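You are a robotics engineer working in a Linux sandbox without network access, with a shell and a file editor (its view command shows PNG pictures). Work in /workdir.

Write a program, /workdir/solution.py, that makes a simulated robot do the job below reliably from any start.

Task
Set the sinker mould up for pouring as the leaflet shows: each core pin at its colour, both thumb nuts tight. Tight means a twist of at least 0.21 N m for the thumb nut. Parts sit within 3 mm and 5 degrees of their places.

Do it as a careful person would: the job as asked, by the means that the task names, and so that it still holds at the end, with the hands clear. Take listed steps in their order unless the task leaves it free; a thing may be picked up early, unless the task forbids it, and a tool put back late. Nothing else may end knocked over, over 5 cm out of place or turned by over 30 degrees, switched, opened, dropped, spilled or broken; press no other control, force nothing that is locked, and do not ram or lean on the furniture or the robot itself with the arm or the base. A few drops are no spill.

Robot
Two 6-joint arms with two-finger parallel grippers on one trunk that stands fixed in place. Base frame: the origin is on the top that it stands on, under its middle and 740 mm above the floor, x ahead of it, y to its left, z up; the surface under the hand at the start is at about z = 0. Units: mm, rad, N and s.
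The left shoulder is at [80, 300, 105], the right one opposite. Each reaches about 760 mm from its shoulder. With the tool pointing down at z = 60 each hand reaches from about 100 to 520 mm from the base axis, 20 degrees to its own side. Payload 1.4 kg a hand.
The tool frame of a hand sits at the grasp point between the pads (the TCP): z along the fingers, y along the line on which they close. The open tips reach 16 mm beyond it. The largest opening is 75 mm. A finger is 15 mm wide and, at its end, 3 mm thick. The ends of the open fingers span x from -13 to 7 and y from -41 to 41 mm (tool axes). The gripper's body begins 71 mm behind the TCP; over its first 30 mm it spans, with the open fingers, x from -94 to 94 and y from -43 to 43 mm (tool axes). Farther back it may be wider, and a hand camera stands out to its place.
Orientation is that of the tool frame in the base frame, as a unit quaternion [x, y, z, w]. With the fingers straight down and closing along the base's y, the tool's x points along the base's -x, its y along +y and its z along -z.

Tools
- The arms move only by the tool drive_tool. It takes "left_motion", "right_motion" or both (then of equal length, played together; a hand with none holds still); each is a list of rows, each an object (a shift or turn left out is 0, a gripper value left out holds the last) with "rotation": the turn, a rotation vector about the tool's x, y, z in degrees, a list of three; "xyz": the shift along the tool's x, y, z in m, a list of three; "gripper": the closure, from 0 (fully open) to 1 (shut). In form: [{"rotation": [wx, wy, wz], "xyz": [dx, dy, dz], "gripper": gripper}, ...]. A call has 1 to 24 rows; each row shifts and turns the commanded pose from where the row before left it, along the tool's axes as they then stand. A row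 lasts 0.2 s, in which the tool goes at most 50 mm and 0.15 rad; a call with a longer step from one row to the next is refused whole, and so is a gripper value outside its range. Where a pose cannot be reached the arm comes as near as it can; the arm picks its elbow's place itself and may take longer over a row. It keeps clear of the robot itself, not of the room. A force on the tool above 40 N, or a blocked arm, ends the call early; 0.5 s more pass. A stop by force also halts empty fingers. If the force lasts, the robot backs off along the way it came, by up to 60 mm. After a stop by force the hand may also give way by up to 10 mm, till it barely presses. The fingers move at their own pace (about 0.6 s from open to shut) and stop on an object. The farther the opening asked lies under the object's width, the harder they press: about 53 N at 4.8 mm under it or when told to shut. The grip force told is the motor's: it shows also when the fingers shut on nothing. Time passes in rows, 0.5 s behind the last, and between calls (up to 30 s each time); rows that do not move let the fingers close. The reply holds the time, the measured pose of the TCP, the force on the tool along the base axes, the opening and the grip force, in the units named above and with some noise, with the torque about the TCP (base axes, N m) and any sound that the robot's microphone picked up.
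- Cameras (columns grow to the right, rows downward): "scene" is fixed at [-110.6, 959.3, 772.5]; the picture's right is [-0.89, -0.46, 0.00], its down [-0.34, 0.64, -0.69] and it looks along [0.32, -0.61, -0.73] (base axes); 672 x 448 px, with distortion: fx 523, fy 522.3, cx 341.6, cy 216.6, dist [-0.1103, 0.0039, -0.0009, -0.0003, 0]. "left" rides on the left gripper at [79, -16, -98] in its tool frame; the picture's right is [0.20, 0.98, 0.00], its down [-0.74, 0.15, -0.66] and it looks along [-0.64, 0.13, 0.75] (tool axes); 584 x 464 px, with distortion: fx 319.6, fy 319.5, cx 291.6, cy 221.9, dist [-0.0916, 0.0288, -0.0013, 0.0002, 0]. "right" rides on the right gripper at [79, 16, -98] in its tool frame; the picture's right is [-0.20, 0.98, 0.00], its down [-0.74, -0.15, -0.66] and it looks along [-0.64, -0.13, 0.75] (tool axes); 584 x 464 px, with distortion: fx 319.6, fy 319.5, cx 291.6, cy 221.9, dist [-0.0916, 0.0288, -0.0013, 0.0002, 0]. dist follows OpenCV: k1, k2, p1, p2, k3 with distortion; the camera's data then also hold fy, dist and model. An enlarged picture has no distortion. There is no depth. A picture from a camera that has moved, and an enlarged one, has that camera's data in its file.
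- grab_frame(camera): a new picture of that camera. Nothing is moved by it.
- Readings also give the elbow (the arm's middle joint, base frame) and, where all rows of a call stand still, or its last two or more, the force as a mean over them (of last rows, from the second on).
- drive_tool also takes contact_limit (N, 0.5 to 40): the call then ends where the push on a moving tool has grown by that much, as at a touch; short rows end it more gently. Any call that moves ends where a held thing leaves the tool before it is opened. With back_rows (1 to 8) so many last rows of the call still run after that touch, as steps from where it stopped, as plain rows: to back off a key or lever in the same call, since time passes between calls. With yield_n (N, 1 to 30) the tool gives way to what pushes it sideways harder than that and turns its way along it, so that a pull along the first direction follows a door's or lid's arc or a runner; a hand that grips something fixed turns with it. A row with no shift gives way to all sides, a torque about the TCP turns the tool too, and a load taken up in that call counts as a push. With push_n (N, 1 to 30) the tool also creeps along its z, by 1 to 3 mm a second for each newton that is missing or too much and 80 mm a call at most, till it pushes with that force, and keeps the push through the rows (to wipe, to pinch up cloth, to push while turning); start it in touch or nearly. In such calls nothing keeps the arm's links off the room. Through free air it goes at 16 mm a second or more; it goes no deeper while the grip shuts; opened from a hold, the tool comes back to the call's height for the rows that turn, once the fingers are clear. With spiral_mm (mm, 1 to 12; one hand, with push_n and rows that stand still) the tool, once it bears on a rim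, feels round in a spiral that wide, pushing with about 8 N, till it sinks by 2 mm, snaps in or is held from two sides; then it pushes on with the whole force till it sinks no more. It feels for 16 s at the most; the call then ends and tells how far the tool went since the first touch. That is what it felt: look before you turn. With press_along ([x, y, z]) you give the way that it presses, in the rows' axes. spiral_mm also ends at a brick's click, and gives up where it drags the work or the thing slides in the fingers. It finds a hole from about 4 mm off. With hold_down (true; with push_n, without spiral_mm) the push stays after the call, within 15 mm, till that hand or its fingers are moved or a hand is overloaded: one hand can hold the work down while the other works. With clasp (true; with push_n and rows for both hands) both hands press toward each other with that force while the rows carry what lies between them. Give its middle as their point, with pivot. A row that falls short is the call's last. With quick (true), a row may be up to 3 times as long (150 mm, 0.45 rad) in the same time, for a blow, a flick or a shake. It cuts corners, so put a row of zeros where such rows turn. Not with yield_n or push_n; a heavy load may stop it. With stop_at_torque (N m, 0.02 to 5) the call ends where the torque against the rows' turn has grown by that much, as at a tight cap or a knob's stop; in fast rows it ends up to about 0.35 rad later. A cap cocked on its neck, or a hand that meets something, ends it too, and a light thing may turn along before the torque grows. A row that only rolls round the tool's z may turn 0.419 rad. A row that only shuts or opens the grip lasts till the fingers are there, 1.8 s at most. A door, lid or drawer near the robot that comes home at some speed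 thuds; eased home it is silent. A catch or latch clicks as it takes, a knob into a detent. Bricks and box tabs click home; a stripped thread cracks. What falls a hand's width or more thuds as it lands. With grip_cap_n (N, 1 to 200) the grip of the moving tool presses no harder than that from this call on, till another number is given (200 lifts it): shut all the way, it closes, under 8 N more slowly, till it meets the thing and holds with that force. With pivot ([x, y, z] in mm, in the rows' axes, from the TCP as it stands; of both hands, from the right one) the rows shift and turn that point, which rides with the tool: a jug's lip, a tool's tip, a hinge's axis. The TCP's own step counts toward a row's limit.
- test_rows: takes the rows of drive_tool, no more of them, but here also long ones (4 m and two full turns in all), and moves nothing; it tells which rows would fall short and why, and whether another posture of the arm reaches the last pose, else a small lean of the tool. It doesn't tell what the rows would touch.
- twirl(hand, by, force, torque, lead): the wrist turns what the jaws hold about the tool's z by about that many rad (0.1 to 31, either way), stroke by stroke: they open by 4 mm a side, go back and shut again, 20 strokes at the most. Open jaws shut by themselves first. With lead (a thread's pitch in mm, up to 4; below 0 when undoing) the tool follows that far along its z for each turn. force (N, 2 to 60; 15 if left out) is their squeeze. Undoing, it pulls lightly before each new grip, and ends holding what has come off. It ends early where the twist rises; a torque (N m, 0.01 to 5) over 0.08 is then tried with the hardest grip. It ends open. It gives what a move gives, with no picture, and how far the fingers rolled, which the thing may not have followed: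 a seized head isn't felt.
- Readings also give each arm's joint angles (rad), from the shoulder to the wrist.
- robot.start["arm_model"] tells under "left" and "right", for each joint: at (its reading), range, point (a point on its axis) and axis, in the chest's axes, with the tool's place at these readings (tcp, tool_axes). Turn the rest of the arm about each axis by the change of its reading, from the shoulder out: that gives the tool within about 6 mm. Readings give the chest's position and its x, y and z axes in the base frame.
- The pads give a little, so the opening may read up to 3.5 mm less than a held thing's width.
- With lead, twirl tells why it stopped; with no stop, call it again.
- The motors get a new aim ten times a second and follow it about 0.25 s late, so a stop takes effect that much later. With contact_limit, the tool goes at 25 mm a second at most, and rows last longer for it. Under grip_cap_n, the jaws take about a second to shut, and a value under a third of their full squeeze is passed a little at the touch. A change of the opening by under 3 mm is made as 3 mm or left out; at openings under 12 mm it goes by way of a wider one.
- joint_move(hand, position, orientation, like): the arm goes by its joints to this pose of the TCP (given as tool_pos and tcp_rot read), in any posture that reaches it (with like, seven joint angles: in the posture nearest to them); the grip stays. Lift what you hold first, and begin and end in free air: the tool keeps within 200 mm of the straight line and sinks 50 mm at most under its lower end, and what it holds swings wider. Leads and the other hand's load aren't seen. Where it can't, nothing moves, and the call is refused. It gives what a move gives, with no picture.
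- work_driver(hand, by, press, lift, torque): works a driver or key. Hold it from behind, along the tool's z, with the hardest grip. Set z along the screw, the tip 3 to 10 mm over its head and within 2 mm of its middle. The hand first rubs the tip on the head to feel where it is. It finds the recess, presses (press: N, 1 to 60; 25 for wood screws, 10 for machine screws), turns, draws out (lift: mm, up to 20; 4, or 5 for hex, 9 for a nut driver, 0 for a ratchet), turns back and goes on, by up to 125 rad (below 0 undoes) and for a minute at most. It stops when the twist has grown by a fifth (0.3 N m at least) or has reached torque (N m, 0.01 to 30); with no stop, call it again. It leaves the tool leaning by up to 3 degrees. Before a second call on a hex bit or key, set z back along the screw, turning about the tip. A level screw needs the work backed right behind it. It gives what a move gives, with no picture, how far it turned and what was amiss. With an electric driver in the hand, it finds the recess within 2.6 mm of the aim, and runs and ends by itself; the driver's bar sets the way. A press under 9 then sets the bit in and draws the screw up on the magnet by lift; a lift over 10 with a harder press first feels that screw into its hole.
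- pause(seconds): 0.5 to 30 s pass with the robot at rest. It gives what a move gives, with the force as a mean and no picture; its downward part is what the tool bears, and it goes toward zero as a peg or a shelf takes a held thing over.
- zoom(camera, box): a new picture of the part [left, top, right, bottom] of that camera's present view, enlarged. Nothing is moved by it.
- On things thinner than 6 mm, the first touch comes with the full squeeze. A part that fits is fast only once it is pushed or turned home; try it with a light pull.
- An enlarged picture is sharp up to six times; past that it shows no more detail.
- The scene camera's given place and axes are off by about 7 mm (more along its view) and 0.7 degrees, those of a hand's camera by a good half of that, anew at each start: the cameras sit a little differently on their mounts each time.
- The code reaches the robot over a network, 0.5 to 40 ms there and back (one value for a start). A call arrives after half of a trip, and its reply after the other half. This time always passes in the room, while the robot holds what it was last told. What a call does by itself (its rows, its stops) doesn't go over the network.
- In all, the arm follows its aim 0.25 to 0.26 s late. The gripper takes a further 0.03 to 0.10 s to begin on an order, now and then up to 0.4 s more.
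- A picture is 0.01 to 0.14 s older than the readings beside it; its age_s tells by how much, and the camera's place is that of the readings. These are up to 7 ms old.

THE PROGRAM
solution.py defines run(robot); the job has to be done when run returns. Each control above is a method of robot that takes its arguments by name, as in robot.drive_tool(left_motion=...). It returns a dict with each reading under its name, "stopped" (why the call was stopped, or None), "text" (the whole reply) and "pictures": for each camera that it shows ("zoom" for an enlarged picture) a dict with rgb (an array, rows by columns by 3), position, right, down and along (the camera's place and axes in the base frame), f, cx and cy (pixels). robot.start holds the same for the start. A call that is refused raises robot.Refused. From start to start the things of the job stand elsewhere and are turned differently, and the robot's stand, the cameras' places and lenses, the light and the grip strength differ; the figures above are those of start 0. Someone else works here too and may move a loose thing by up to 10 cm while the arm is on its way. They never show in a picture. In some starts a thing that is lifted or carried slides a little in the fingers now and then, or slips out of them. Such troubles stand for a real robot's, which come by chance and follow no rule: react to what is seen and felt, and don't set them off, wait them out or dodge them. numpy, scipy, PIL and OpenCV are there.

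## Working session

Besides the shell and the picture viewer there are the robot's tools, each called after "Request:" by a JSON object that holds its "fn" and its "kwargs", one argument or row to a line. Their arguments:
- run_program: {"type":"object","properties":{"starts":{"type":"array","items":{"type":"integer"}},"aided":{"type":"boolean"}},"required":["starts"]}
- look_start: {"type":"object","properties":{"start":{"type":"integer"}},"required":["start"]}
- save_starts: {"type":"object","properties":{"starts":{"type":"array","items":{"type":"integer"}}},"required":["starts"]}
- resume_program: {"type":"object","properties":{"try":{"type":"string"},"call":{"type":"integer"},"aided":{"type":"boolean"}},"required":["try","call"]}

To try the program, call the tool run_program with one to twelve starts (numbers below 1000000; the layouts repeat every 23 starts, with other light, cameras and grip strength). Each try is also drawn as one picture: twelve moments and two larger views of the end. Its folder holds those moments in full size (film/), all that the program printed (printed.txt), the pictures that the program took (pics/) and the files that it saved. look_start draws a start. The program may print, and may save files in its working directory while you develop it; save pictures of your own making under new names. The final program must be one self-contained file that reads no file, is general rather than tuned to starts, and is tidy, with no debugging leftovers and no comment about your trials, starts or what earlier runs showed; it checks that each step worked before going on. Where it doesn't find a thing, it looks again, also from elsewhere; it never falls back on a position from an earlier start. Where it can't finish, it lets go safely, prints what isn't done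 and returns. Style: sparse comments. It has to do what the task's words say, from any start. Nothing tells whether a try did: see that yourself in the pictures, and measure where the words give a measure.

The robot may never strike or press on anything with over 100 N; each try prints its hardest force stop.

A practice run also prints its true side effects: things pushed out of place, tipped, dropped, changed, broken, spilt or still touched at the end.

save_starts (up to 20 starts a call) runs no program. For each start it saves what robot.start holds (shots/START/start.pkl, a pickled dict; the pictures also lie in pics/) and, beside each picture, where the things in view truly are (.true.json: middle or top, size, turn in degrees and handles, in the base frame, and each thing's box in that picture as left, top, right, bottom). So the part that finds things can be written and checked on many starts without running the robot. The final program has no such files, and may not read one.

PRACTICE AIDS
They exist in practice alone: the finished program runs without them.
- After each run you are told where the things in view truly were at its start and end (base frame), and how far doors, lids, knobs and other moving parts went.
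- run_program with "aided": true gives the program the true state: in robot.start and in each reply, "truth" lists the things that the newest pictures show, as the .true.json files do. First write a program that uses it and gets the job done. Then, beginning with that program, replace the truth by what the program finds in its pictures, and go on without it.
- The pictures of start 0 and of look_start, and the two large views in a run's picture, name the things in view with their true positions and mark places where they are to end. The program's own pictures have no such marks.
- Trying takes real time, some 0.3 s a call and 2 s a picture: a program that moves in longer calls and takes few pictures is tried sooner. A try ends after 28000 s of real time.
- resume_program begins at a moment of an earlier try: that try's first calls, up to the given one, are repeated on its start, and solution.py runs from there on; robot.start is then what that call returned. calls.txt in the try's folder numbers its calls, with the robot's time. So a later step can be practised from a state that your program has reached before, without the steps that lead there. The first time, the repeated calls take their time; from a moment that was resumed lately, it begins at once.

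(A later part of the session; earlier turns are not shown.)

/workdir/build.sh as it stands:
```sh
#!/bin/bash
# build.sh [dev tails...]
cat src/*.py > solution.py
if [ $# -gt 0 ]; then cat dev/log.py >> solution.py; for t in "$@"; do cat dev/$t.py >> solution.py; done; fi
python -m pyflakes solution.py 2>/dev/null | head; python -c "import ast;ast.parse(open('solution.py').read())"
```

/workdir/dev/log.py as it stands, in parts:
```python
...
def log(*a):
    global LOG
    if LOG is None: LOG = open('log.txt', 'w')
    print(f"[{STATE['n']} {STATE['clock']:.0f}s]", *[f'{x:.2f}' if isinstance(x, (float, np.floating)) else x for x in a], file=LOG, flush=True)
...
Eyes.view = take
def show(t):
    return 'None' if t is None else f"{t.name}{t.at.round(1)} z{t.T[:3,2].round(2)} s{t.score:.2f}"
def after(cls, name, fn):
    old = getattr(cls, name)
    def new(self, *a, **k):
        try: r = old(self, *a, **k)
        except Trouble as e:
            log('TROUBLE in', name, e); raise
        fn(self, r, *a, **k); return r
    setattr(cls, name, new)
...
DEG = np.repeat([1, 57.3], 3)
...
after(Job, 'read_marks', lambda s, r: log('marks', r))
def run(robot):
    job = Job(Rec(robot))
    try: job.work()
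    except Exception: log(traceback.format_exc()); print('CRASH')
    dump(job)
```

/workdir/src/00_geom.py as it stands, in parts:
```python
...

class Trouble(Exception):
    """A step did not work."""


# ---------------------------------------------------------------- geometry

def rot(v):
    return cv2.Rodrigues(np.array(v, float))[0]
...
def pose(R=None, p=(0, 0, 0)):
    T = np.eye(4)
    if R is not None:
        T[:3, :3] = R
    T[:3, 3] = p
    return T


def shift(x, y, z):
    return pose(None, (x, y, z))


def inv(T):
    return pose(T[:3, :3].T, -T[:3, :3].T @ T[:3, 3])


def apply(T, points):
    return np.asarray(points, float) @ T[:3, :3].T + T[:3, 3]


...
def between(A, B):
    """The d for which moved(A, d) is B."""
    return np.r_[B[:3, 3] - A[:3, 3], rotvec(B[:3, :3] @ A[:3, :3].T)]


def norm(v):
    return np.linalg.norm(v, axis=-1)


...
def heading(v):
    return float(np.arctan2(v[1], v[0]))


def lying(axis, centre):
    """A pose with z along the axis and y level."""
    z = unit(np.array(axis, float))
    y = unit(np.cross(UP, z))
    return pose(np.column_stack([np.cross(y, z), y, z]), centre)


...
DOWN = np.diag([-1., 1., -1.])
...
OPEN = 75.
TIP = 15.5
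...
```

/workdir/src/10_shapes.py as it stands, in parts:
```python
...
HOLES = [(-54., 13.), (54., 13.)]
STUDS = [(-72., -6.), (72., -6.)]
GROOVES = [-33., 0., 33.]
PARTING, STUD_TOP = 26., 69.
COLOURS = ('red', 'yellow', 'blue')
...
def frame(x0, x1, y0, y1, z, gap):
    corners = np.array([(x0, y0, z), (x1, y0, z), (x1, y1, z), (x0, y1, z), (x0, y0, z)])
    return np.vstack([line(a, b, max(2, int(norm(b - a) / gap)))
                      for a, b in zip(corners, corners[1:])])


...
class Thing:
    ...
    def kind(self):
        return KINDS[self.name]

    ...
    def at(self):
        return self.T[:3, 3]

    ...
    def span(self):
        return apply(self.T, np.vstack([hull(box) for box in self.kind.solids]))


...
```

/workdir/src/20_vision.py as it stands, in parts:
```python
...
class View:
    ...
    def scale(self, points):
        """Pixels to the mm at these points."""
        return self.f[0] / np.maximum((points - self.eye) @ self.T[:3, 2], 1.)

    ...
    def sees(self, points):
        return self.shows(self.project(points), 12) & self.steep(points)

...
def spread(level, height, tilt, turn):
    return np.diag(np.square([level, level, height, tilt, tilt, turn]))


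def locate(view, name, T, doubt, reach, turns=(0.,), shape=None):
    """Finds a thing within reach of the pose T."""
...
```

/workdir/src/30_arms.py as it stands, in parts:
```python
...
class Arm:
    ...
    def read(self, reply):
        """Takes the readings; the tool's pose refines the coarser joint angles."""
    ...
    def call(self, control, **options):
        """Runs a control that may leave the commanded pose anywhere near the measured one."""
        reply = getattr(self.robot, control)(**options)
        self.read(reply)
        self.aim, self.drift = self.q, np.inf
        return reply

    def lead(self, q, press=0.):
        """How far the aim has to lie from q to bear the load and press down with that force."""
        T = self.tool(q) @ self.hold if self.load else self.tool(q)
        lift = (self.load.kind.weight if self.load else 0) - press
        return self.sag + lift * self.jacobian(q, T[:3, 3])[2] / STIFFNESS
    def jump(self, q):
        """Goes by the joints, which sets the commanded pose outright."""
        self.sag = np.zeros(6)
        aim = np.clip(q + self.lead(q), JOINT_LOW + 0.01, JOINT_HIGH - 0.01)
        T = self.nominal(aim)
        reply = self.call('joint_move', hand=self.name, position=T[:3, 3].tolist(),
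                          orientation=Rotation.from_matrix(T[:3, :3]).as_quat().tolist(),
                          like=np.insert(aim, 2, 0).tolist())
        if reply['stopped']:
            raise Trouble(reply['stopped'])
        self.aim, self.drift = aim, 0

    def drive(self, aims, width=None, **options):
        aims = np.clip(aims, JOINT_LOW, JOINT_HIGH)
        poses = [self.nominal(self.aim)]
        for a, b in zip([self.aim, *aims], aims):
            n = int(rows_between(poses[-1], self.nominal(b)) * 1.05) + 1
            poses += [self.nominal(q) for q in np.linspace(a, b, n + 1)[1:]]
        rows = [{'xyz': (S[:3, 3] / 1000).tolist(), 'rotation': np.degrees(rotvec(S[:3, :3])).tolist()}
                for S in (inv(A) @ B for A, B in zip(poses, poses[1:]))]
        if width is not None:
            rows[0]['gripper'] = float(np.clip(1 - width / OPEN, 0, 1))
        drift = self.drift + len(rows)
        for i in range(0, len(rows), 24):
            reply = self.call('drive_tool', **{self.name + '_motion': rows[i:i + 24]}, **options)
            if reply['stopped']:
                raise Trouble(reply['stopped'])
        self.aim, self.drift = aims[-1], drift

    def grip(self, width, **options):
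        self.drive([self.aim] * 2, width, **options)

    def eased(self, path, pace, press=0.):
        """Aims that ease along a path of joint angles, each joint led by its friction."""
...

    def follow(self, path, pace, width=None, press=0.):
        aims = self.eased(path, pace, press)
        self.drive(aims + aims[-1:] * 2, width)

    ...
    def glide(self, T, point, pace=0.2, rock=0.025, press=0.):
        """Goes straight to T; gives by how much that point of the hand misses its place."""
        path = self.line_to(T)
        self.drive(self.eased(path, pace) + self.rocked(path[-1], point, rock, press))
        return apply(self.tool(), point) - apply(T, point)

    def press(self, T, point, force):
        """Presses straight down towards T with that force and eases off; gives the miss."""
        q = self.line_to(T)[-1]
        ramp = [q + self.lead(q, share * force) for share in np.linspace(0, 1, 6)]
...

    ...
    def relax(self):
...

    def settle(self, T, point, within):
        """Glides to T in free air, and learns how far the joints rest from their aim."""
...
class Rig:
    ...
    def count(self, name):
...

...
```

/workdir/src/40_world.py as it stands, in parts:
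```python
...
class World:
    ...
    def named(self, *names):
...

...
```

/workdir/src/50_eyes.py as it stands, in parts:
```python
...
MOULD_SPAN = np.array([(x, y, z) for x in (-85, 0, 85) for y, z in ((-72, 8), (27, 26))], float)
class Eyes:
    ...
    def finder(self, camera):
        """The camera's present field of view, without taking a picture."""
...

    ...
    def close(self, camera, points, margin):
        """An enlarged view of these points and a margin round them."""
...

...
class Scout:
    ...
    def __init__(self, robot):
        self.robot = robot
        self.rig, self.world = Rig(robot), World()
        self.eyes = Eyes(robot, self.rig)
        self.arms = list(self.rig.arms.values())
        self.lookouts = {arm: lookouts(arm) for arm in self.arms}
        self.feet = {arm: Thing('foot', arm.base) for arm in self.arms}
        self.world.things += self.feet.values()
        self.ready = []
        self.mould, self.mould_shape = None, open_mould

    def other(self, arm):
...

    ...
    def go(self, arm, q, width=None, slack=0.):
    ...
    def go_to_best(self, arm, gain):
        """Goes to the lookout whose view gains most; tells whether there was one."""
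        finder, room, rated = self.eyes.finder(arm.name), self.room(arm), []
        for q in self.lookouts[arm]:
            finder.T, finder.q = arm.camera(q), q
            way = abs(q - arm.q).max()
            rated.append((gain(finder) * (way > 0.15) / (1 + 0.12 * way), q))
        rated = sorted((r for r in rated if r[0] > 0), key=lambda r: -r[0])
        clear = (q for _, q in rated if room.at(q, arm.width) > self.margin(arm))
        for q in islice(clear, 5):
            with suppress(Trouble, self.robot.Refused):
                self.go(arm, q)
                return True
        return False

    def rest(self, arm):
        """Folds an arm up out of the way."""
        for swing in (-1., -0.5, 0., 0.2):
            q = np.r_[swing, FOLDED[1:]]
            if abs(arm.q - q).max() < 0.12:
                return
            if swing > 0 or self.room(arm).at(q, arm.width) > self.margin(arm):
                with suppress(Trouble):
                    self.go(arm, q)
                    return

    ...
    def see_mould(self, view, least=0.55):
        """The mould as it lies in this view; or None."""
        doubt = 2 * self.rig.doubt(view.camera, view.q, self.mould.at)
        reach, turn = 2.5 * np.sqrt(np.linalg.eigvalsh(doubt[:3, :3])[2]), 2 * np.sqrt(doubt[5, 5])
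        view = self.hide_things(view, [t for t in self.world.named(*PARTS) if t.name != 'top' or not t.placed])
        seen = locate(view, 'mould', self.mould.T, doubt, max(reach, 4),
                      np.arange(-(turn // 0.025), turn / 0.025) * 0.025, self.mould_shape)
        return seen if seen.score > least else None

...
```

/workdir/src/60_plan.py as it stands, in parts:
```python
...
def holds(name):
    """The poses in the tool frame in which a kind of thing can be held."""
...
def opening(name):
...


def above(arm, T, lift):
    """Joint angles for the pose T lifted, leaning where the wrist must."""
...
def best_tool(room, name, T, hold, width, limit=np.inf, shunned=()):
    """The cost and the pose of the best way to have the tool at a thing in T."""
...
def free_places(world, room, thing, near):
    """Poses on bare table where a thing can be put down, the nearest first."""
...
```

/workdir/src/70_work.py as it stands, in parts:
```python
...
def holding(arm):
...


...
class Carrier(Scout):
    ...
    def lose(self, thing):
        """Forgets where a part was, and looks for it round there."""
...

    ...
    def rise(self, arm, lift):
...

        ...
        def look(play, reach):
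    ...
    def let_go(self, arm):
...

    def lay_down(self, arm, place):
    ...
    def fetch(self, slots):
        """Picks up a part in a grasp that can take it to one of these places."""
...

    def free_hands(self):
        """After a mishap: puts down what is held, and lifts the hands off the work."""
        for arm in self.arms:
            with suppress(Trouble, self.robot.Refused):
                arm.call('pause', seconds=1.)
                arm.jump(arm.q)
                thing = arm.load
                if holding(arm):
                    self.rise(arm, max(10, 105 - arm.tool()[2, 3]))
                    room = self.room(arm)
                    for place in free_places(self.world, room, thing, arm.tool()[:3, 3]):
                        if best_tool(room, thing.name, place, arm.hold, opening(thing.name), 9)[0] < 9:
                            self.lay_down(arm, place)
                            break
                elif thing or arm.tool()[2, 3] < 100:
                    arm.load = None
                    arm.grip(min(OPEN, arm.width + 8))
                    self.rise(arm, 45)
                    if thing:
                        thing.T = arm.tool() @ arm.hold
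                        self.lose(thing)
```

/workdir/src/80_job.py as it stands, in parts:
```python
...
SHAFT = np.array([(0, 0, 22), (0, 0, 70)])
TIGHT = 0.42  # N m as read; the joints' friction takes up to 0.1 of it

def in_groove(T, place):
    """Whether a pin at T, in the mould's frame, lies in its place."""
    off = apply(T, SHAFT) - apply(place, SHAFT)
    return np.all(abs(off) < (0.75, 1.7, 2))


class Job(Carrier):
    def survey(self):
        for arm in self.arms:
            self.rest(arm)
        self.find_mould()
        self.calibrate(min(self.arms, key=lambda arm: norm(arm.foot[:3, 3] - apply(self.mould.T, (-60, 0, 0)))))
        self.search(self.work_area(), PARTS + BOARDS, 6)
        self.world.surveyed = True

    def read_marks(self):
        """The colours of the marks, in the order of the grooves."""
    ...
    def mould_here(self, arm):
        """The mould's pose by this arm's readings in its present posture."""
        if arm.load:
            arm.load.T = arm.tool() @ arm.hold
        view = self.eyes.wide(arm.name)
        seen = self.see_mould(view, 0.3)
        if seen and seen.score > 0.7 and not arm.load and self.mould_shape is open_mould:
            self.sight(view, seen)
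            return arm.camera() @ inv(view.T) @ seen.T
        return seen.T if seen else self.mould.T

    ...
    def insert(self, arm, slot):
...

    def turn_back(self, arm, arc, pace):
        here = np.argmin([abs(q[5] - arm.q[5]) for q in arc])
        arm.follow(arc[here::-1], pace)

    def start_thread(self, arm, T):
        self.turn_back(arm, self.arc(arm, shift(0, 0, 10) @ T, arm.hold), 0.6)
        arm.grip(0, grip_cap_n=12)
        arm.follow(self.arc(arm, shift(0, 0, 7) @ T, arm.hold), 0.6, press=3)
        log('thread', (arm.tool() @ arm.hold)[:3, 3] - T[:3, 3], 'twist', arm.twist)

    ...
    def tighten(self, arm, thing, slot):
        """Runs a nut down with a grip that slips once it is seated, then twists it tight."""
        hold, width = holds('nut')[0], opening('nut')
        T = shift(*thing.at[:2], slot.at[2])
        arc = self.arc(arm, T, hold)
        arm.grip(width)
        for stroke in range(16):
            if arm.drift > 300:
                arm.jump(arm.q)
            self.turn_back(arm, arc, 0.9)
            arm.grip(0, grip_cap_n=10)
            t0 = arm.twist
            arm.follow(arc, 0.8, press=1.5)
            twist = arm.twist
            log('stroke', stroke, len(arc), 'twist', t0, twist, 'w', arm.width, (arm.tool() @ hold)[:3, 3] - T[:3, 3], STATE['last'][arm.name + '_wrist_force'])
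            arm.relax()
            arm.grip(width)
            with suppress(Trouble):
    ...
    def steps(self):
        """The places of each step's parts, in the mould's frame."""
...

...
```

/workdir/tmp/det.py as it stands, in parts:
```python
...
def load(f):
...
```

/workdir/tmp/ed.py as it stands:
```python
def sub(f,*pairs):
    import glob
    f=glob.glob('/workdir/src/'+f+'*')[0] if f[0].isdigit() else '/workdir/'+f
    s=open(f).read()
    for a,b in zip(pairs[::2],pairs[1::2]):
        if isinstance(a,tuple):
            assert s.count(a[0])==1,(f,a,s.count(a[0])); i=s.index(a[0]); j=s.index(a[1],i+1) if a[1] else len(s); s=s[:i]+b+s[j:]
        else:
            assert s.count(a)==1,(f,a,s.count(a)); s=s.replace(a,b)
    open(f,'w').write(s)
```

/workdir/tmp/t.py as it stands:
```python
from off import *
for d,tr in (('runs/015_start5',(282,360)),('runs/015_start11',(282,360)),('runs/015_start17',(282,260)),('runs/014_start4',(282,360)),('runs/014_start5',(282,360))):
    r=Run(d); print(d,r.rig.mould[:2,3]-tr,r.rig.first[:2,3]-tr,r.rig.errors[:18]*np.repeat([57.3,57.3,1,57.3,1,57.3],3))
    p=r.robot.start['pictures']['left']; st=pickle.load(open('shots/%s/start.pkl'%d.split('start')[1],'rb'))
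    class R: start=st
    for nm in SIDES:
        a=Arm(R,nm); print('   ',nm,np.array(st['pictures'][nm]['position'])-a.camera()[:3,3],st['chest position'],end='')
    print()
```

```bash
cd /workdir && cat > tmp/e.py <<'EOF'
from ed import sub
sub('00', '''class Trouble(Exception):
    """A step did not work."""
''', '''class Trouble(Exception):
    """A step did not work, and may be tried again."""


class Impasse(Exception):
    """The job cannot go on."""
''')
sub('30', '''        reply = getattr(self.robot, control)(**options)
        self.read(reply)
        self.aim, self.drift = self.q, np.inf
        return reply
''', '''        try:
            reply = getattr(self.robot, control)(**options)
        except self.robot.Refused as refusal:
            raise Trouble(str(refusal)) from refusal
        self.read(reply)
        self.aim, self.drift = self.q, np.inf
        if reply['stopped']:
            raise Trouble(reply['stopped'])
''',
("        reply = self.call('joint_move'", "        self.aim, self.drift = aim, 0"), '''        self.call('joint_move', hand=self.name, position=T[:3, 3].tolist(), like=np.insert(aim, 2, 0).tolist(),
                  orientation=Rotation.from_matrix(T[:3, :3]).as_quat().tolist())
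''',
("            reply = self.call('drive_tool'", "        self.aim, self.drift = aims[-1]"), '''            self.call('drive_tool', **{self.name + '_motion': rows[i:i + 24]}, **options)
''',
'''    def drive(self, aims''', '''    def regain(self):
        """Takes the arm up again where a stop has left it."""
        self.call('pause', seconds=1.)
        self.jump(self.q)

    def drive(self, aims''',
'''width=None, press=0.):
        aims = self.eased(path, pace, press)
        self.drive(aims + aims[-1:] * 2, width)''', '''width=None, press=0., **options):
        aims = self.eased(path, pace, press)
        self.drive(aims + aims[-1:] * 2, width, **options)''')
sub('50', 'suppress(Trouble, self.robot.Refused)', 'suppress(Trouble)',
"        self.mould, self.mould_shape = None, open_mould\n", """        self.mould = None

    @property
    def shut(self):
        return any(top.placed for top in self.world.named('top'))
""",
"* 0.025, self.mould_shape)", "* 0.025, shut_mould if self.shut else open_mould)")
sub('70', ("    def free_hands", None), '''    def put_aside(self, arm):
        thing = arm.load
        self.rise(arm, max(10, 105 - arm.tool()[2, 3]))
        room = self.room(arm)
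        for place in free_places(self.world, room, thing, arm.tool()[:3, 3]):
            if best_tool(room, thing.name, place, arm.hold, opening(thing.name), 9)[0] < 9:
                self.lay_down(arm, place)
                return

    def free_hands(self):
        """After a mishap: puts down what is held, and lifts the hands off the work."""
        for arm in self.arms * 3:
            with suppress(Trouble):
                if arm.drift == np.inf:
                    arm.regain()
                if holding(arm):
                    self.put_aside(arm)
                elif arm.load or arm.tool()[2, 3] < 100:
                    thing, arm.load = arm.load, None
                    arm.grip(min(OPEN, arm.width + 8))
                    self.rise(arm, max(10, 110 - arm.tool()[2, 3]))
                    if thing:
                        thing.T = arm.tool() @ arm.hold
                        self.lose(thing)


''')
sub('80', "TIGHT = 0.42  # N m as read; the joints' friction takes up to 0.1 of it", "TIGHT = 0.36  # N m as read, of which the joints' friction takes up to 0.1",
"(0.75, 1.7, 2)", "(0.75, 1.5, 2)",
"self.mould_shape is open_mould", "not self.shut",
"""

class Job(Carrier):""", '''

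def excess(T, slot):
    """How far a part at T, in the mould's frame, stands over its place."""
    return Thing(slot.name, T).span[:, 2].max() - slot.span[:, 2].max()


def seated(T, slot):
    if slot.name in COLOURS:
        return in_groove(T, slot.T)
    return excess(T, slot) < {'dowel': 1.4, 'top': 1.8, 'spacer': 3, 'nut': 2.2}[slot.name]


def leaflet(colours):
    """The places of each step's parts, in the mould's frame."""
    return {'dowels': [Thing('dowel', shift(*hole, 27)) for hole in HOLES],
            'core pins': [Thing(colour, lying((0, 1, 0), (x, -45, PARTING))) for colour, x in zip(colours, GROOVES)],
            'top half': [Thing('top', shift(0, 0, 34))],
            'spacers': [Thing('spacer', shift(*stud, 47)) for stud in STUDS],
            'thumb nuts': [Thing('nut', shift(*stud, 59.5)) for stud in STUDS]}


class Job(Carrier):
    def __init__(self, robot):
        super().__init__(robot)
        self.steps = leaflet(COLOURS)
''',
"        self.world.surveyed = True\n", "        self.world.surveyed = True\n        self.steps = leaflet(self.read_marks())\n",
("        log('thread'", None), '''
    def set_in(self, arm, slot):
        """Inserts the load and lets it go. What has caught or fallen there is left for a look."""
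        try:
            self.insert(arm, slot)
        except Trouble:
            arm.regain()
            off = between(self.mould.T @ slot.T, arm.tool() @ arm.hold)
            depth = slot.kind.catches[0] - off[2]
            caught = slot.name in ('dowel', 'nut') and depth > 3
            if norm(off[:2]) > 10 or depth < -8 or holding(arm) and not caught:
                raise
        self.let_go(arm)
        self.rise(arm, 45)

    def see_placed(self, arm, thing, slot):
        """Looks at a part that should be at its place; gives its pose in the mould's frame."""
        mould = self.mould_here(arm)
        if slot.name in COLOURS:
            expected, doubt, turns = mould @ slot.T, spread(3, 0.6, 0.02, 0.05), (-0.06, -0.03, 0, 0.03, 0.06)
        else:
            expected, doubt, turns = mould @ shift(0, 0, 2) @ slot.T, spread(0.4, 5, 0.005, 0.005), (0,)
        view = self.eyes.close(arm.name, Thing(slot.name, expected).span, 14)
        seen = locate(view, slot.name, expected, doubt, 7, turns, dowel_head if slot.name == 'dowel' else None)
        T = inv(mould) @ seen.T
        self.dev = seen.score, between(slot.T, T)
        if seen.score < 0.45 or norm((T[:3, 3] - slot.at)[:2]) > 2.5 or excess(T, slot) < -2.5:
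            raise Trouble(f'the {slot.name} is not at its place')
        thing.T = seen.T
        return T

    def look_over(self, arm, slots):
        """Goes to another posture from which the hand sees these places well."""
        points = apply(self.mould.T, np.vstack([slot.span for slot in slots]))
        self.go_to_best(arm, lambda finder: finder.sees(points).all() * finder.scale(points).min()
                        * finder.sees(apply(self.mould.T, MOULD_SPAN)).mean())

    def push_home(self, arm, thing, force):
        """Presses on a dowel's head with the shut fingertips."""
        end = np.array([1., 0, TIP])
        head = shift(*apply(thing.T, (0, 0, 14)))
        _, tool = best_tool(self.room(arm, [thing], 1), 'dowel', head, pose(DOWN, end), 0)
        if tool is None:
            raise Trouble('there is no way to press on the dowel')
        self.go(arm, above(arm, tool, 30), 0, 1)
        arm.settle(shift(0, 0, 4) @ tool, end, 0.7)
        arm.glide(shift(0, 0, -2) @ tool, end, 0.05, 0.01)
        arm.press(shift(0, 0, -2) @ tool, end, force)
        self.rise(arm, 35)
        arm.grip(opening('dowel'))

    def stroke(self, arm, arc):
        """Turns a nut along the arc with a grip that can slip; tells whether it ran freely."""
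        self.turn_back(arm, arc, 0.9)
        arm.grip(0, grip_cap_n=16)
        ran = False
        with suppress(Trouble):
            arm.follow(arc, 0.7, press=1.5, stop_at_torque=0.12)
            arm.relax()
            ran = True
        arm.grip(opening('nut'))
        if arm.drift > 300:
            arm.regain()
        return ran

    def wring(self, arm, arc, hold):
        """Twists a nut with the full grip; tells whether it has become tight."""
        middle = len(arc) // 2
        self.turn_to(arm, arc, middle, 0.9)
        arm.settle(arm.tool(arc[middle]), hold[:3, 3], 1.)
        arm.grip(0, grip_cap_n=10)
        arm.grip(0, grip_cap_n=200)
        arm.relax()
        start, twists = arm.tool(), [0.] * 4
        while np.mean(twists[-4:]) < TIGHT and len(twists) < 50 and between(start, arm.tool())[5] > -0.6:
            arm.wring(apply(start, hold[:3, 3]), np.clip(TIGHT + 0.07 - arm.twist, -0.1, 0.25))
            twists.append(arm.twist)
        arm.relax()
        arm.grip(opening('nut'))
        return np.mean(twists[-4:]) >= TIGHT

    def tighten(self, arm, thing, slot):
        """Runs a nut down its stud stroke by stroke, and twists it tight."""
        hold, T = holds('nut')[0], shift(*thing.at[:2], slot.at[2])
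        near = min(self.arc(arm, T, hold), key=lambda q: abs(q[5] - arm.q[5]))
        self.go(arm, above(arm, arm.tool(near), 35), opening('nut'), 1)
        heights = [excess(self.see_placed(arm, thing, slot), slot)]
        arc = self.arc(arm, shift(*thing.at[:2], slot.at[2]), hold)
        arm.glide(arm.tool(min(arc, key=lambda q: abs(q[5] - arm.q[5]))), hold[:3, 3])
        low = heights[0] < 1.2
        for _ in range(200 // len(arc) * 4):
            if low and self.wring(arm, arc, hold):
                self.rise(arm, 45)
                return
            ran = self.stroke(arm, arc)
            heights.append(excess(self.see_placed(arm, thing, slot), slot))
            low = heights[-1] < 2.2 and (not ran or heights[-2] - heights[-1] < 0.25)
        raise Trouble('the nut does not come tight')

    def finish(self, arm, thing, slot):
        """Sees that a part sits in its place; sends a dowel or a nut home."""
        there = False
        for force in (28, 34, 38, 44, 44):
            try:
                T, there = self.see_placed(arm, thing, slot), True
                if slot.name == 'nut':
                    self.tighten(arm, thing, slot)
                elif slot.name == 'dowel' and not seated(T, slot):
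                    self.push_home(arm, thing, force)
                else:
                    return seated(T, slot)
                if seated(self.see_placed(arm, thing, slot), slot):
                    return True
            except Trouble:
                self.free_hands()
            self.look_over(arm, [slot])
        if there:
            raise Impasse(f'a {slot.name} does not go home')
        self.lose(thing)
        raise Trouble(f'the {slot.name} is not at its place')

    def check_pins(self):
        """Sees that no core pin has been pushed out of its groove."""
        arm, slots = self.ready[0], self.steps['core pins']
        self.rest(self.other(arm))
        self.look_over(arm, slots)
        for slot in slots:
            pin = next(thing for thing in self.world.named(slot.name) if thing.placed)
            pin.placed = slot.placed = False
            self.confirm(arm, pin, slot)

    def confirm(self, arm, thing, slot):
        if not self.finish(arm, thing, slot):
            if slot.name == 'top':
                self.put_aside(self.fetch([slot])[0])
            raise Trouble(f'the {slot.name} does not sit right')
        thing.T, thing.placed, slot.placed = self.mould.T @ slot.T, True, True

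    def install(self, slots):
        """Puts a part in one of these places."""
        if slots[0].name == 'top':
            self.check_pins()
        arm, slot = self.fetch(slots)
        thing = arm.load
        self.set_in(arm, slot)
        self.confirm(arm, thing, slot)

    def undone(self):
        return [step for step, slots in self.steps.items() if not all(slot.placed for slot in slots)]

    def assemble(self):
        mishaps = []
        while undone := self.undone():
            try:
                self.install([slot for slot in self.steps[undone[0]] if not slot.placed])
            except Trouble as trouble:
                mishaps.append((undone[0], str(trouble)))
                if mishaps.count(mishaps[-1]) > 5 or len(mishaps) > 30:
                    raise
                self.free_hands()

    def work(self):
        try:
            self.survey()
            self.assemble()
            print('The mould is set up.')
        except (Trouble, Impasse) as reason:
            print(f'Not done: {", ".join(self.undone())} ({reason}).')
            self.free_hands()
        for arm in self.arms:
            self.rest(arm)


def run(robot):
    Job(robot).work()
''',
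("    def turn_back", "    def start_thread"), '''    def turn_to(self, arm, arc, index, pace):
        here = np.argmin([abs(q[5] - arm.q[5]) for q in arc])
        arm.follow([arc[i] for i in np.linspace(here, index, abs(here - index) + 1).round().astype(int)], pace)

''',
"self.turn_back(arm, self.arc(arm, shift(0, 0, 10) @ T, arm.hold), 0.6)", "self.turn_to(arm, self.arc(arm, shift(0, 0, 10) @ T, arm.hold), 0, 0.6)",
"self.turn_back(arm, arc, 0.9)", "self.turn_to(arm, arc, 0, 0.9)")
sub('dev/log.py', "def run(robot):", '''def before(cls, name, fn):
    old = getattr(cls, name)
    def new(self, *a, **k):
        fn(self, *a, **k); return old(self, *a, **k)
    setattr(cls, name, new)
_sp = Job.see_placed
def sp(s, arm, thing, slot):
    try: return _sp(s, arm, thing, slot)
    finally: log('placed', slot.name, s.dev[0], s.dev[1] * DEG)
Job.see_placed = sp
before(Job, 'install', lambda s, slots: log('=====', [t.name for t in slots]))
after(Job, 'install', lambda s, r, slots: log('DONE'))
for m in ('insert', 'tighten', 'push_home', 'put_aside'): after(Job, m, lambda *a: None)
before(Job, 'free_hands', lambda s: log('MISHAP free_hands'))
before(Job, 'lose', lambda s, t: log('LOSE', show(t)))
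before(Job, 'look_for', lambda s, n: log('LOOK_FOR', n))
before(Job, 'lay_down', lambda s, arm, p: log('LAY', arm.load.name, p[:3, 3], p[:3, 2]))
before(Job, 'push_home', lambda s, arm, t, f: log('PUSH_HOME', f))
before(Job, 'calibrate', lambda s, arm: log('CALIBRATE', arm.name))
after(Job, 'stroke', lambda s, r, arm, arc: log('stroke', r, len(arc), 'q6', arc[0][5], arm.q[5], arc[-1][5], 'off', arm.tool()[:3, 3] - arm.tool(arc[0])[:3, 3], 'twists', [c[3][arm.name + '_ft_torque'][2] for c in CALLS[-6:]]))
after(Arm, 'wring', lambda s, r, p, t: log('  wr', s.twist, np.degrees(heading(s.tool()[:, 0])), STATE['last'][s.name + '_wrist_force'], np.degrees(s.aim - s.q)[5]))
after(Job, 'wring', lambda s, r, *a: log('wring', r))
def run(robot):''',
"    try: job.work()\n", "    try: job.work(); extra(job)\n",
"def show(t):", "def extra(job): pass\ndef show(t):")
EOF
python tmp/e.py && cat > dev/undo.py <<'EOF'
def extra(job):
    if job.undone(): return
    arm = job.ready[0]
    for slot in job.steps['thumb nuts']:
        hold = holds('nut')[0]; T = job.mould.T @ slot.T
        arc = job.arc(arm, shift(*T[:3, 3]), hold); q = arc[len(arc) // 2]
        job.go(arm, above(arm, arm.tool(q), 35), opening('nut'), 1)
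        arm.settle(arm.tool(q), hold[:3, 3], 1.)
        arm.grip(0, grip_cap_n=10); arm.grip(0, grip_cap_n=200); arm.relax()
        log('UNDO')
        for _ in range(30): arm.wring(T[:3, 3], -0.12)
        arm.relax()
        log('REDO')
        for _ in range(40):
            arm.wring(T[:3, 3], 0.12)
            if arm.twist > 0.42: break
        arm.relax(); arm.grip(opening('nut')); job.rise(arm, 45)
    job.rest(arm)
EOF
./build.sh undo && grep -n "Refused\|mould_shape" src/*.py
```

```text
src/30_arms.py:88:        except self.robot.Refused as refusal:
```

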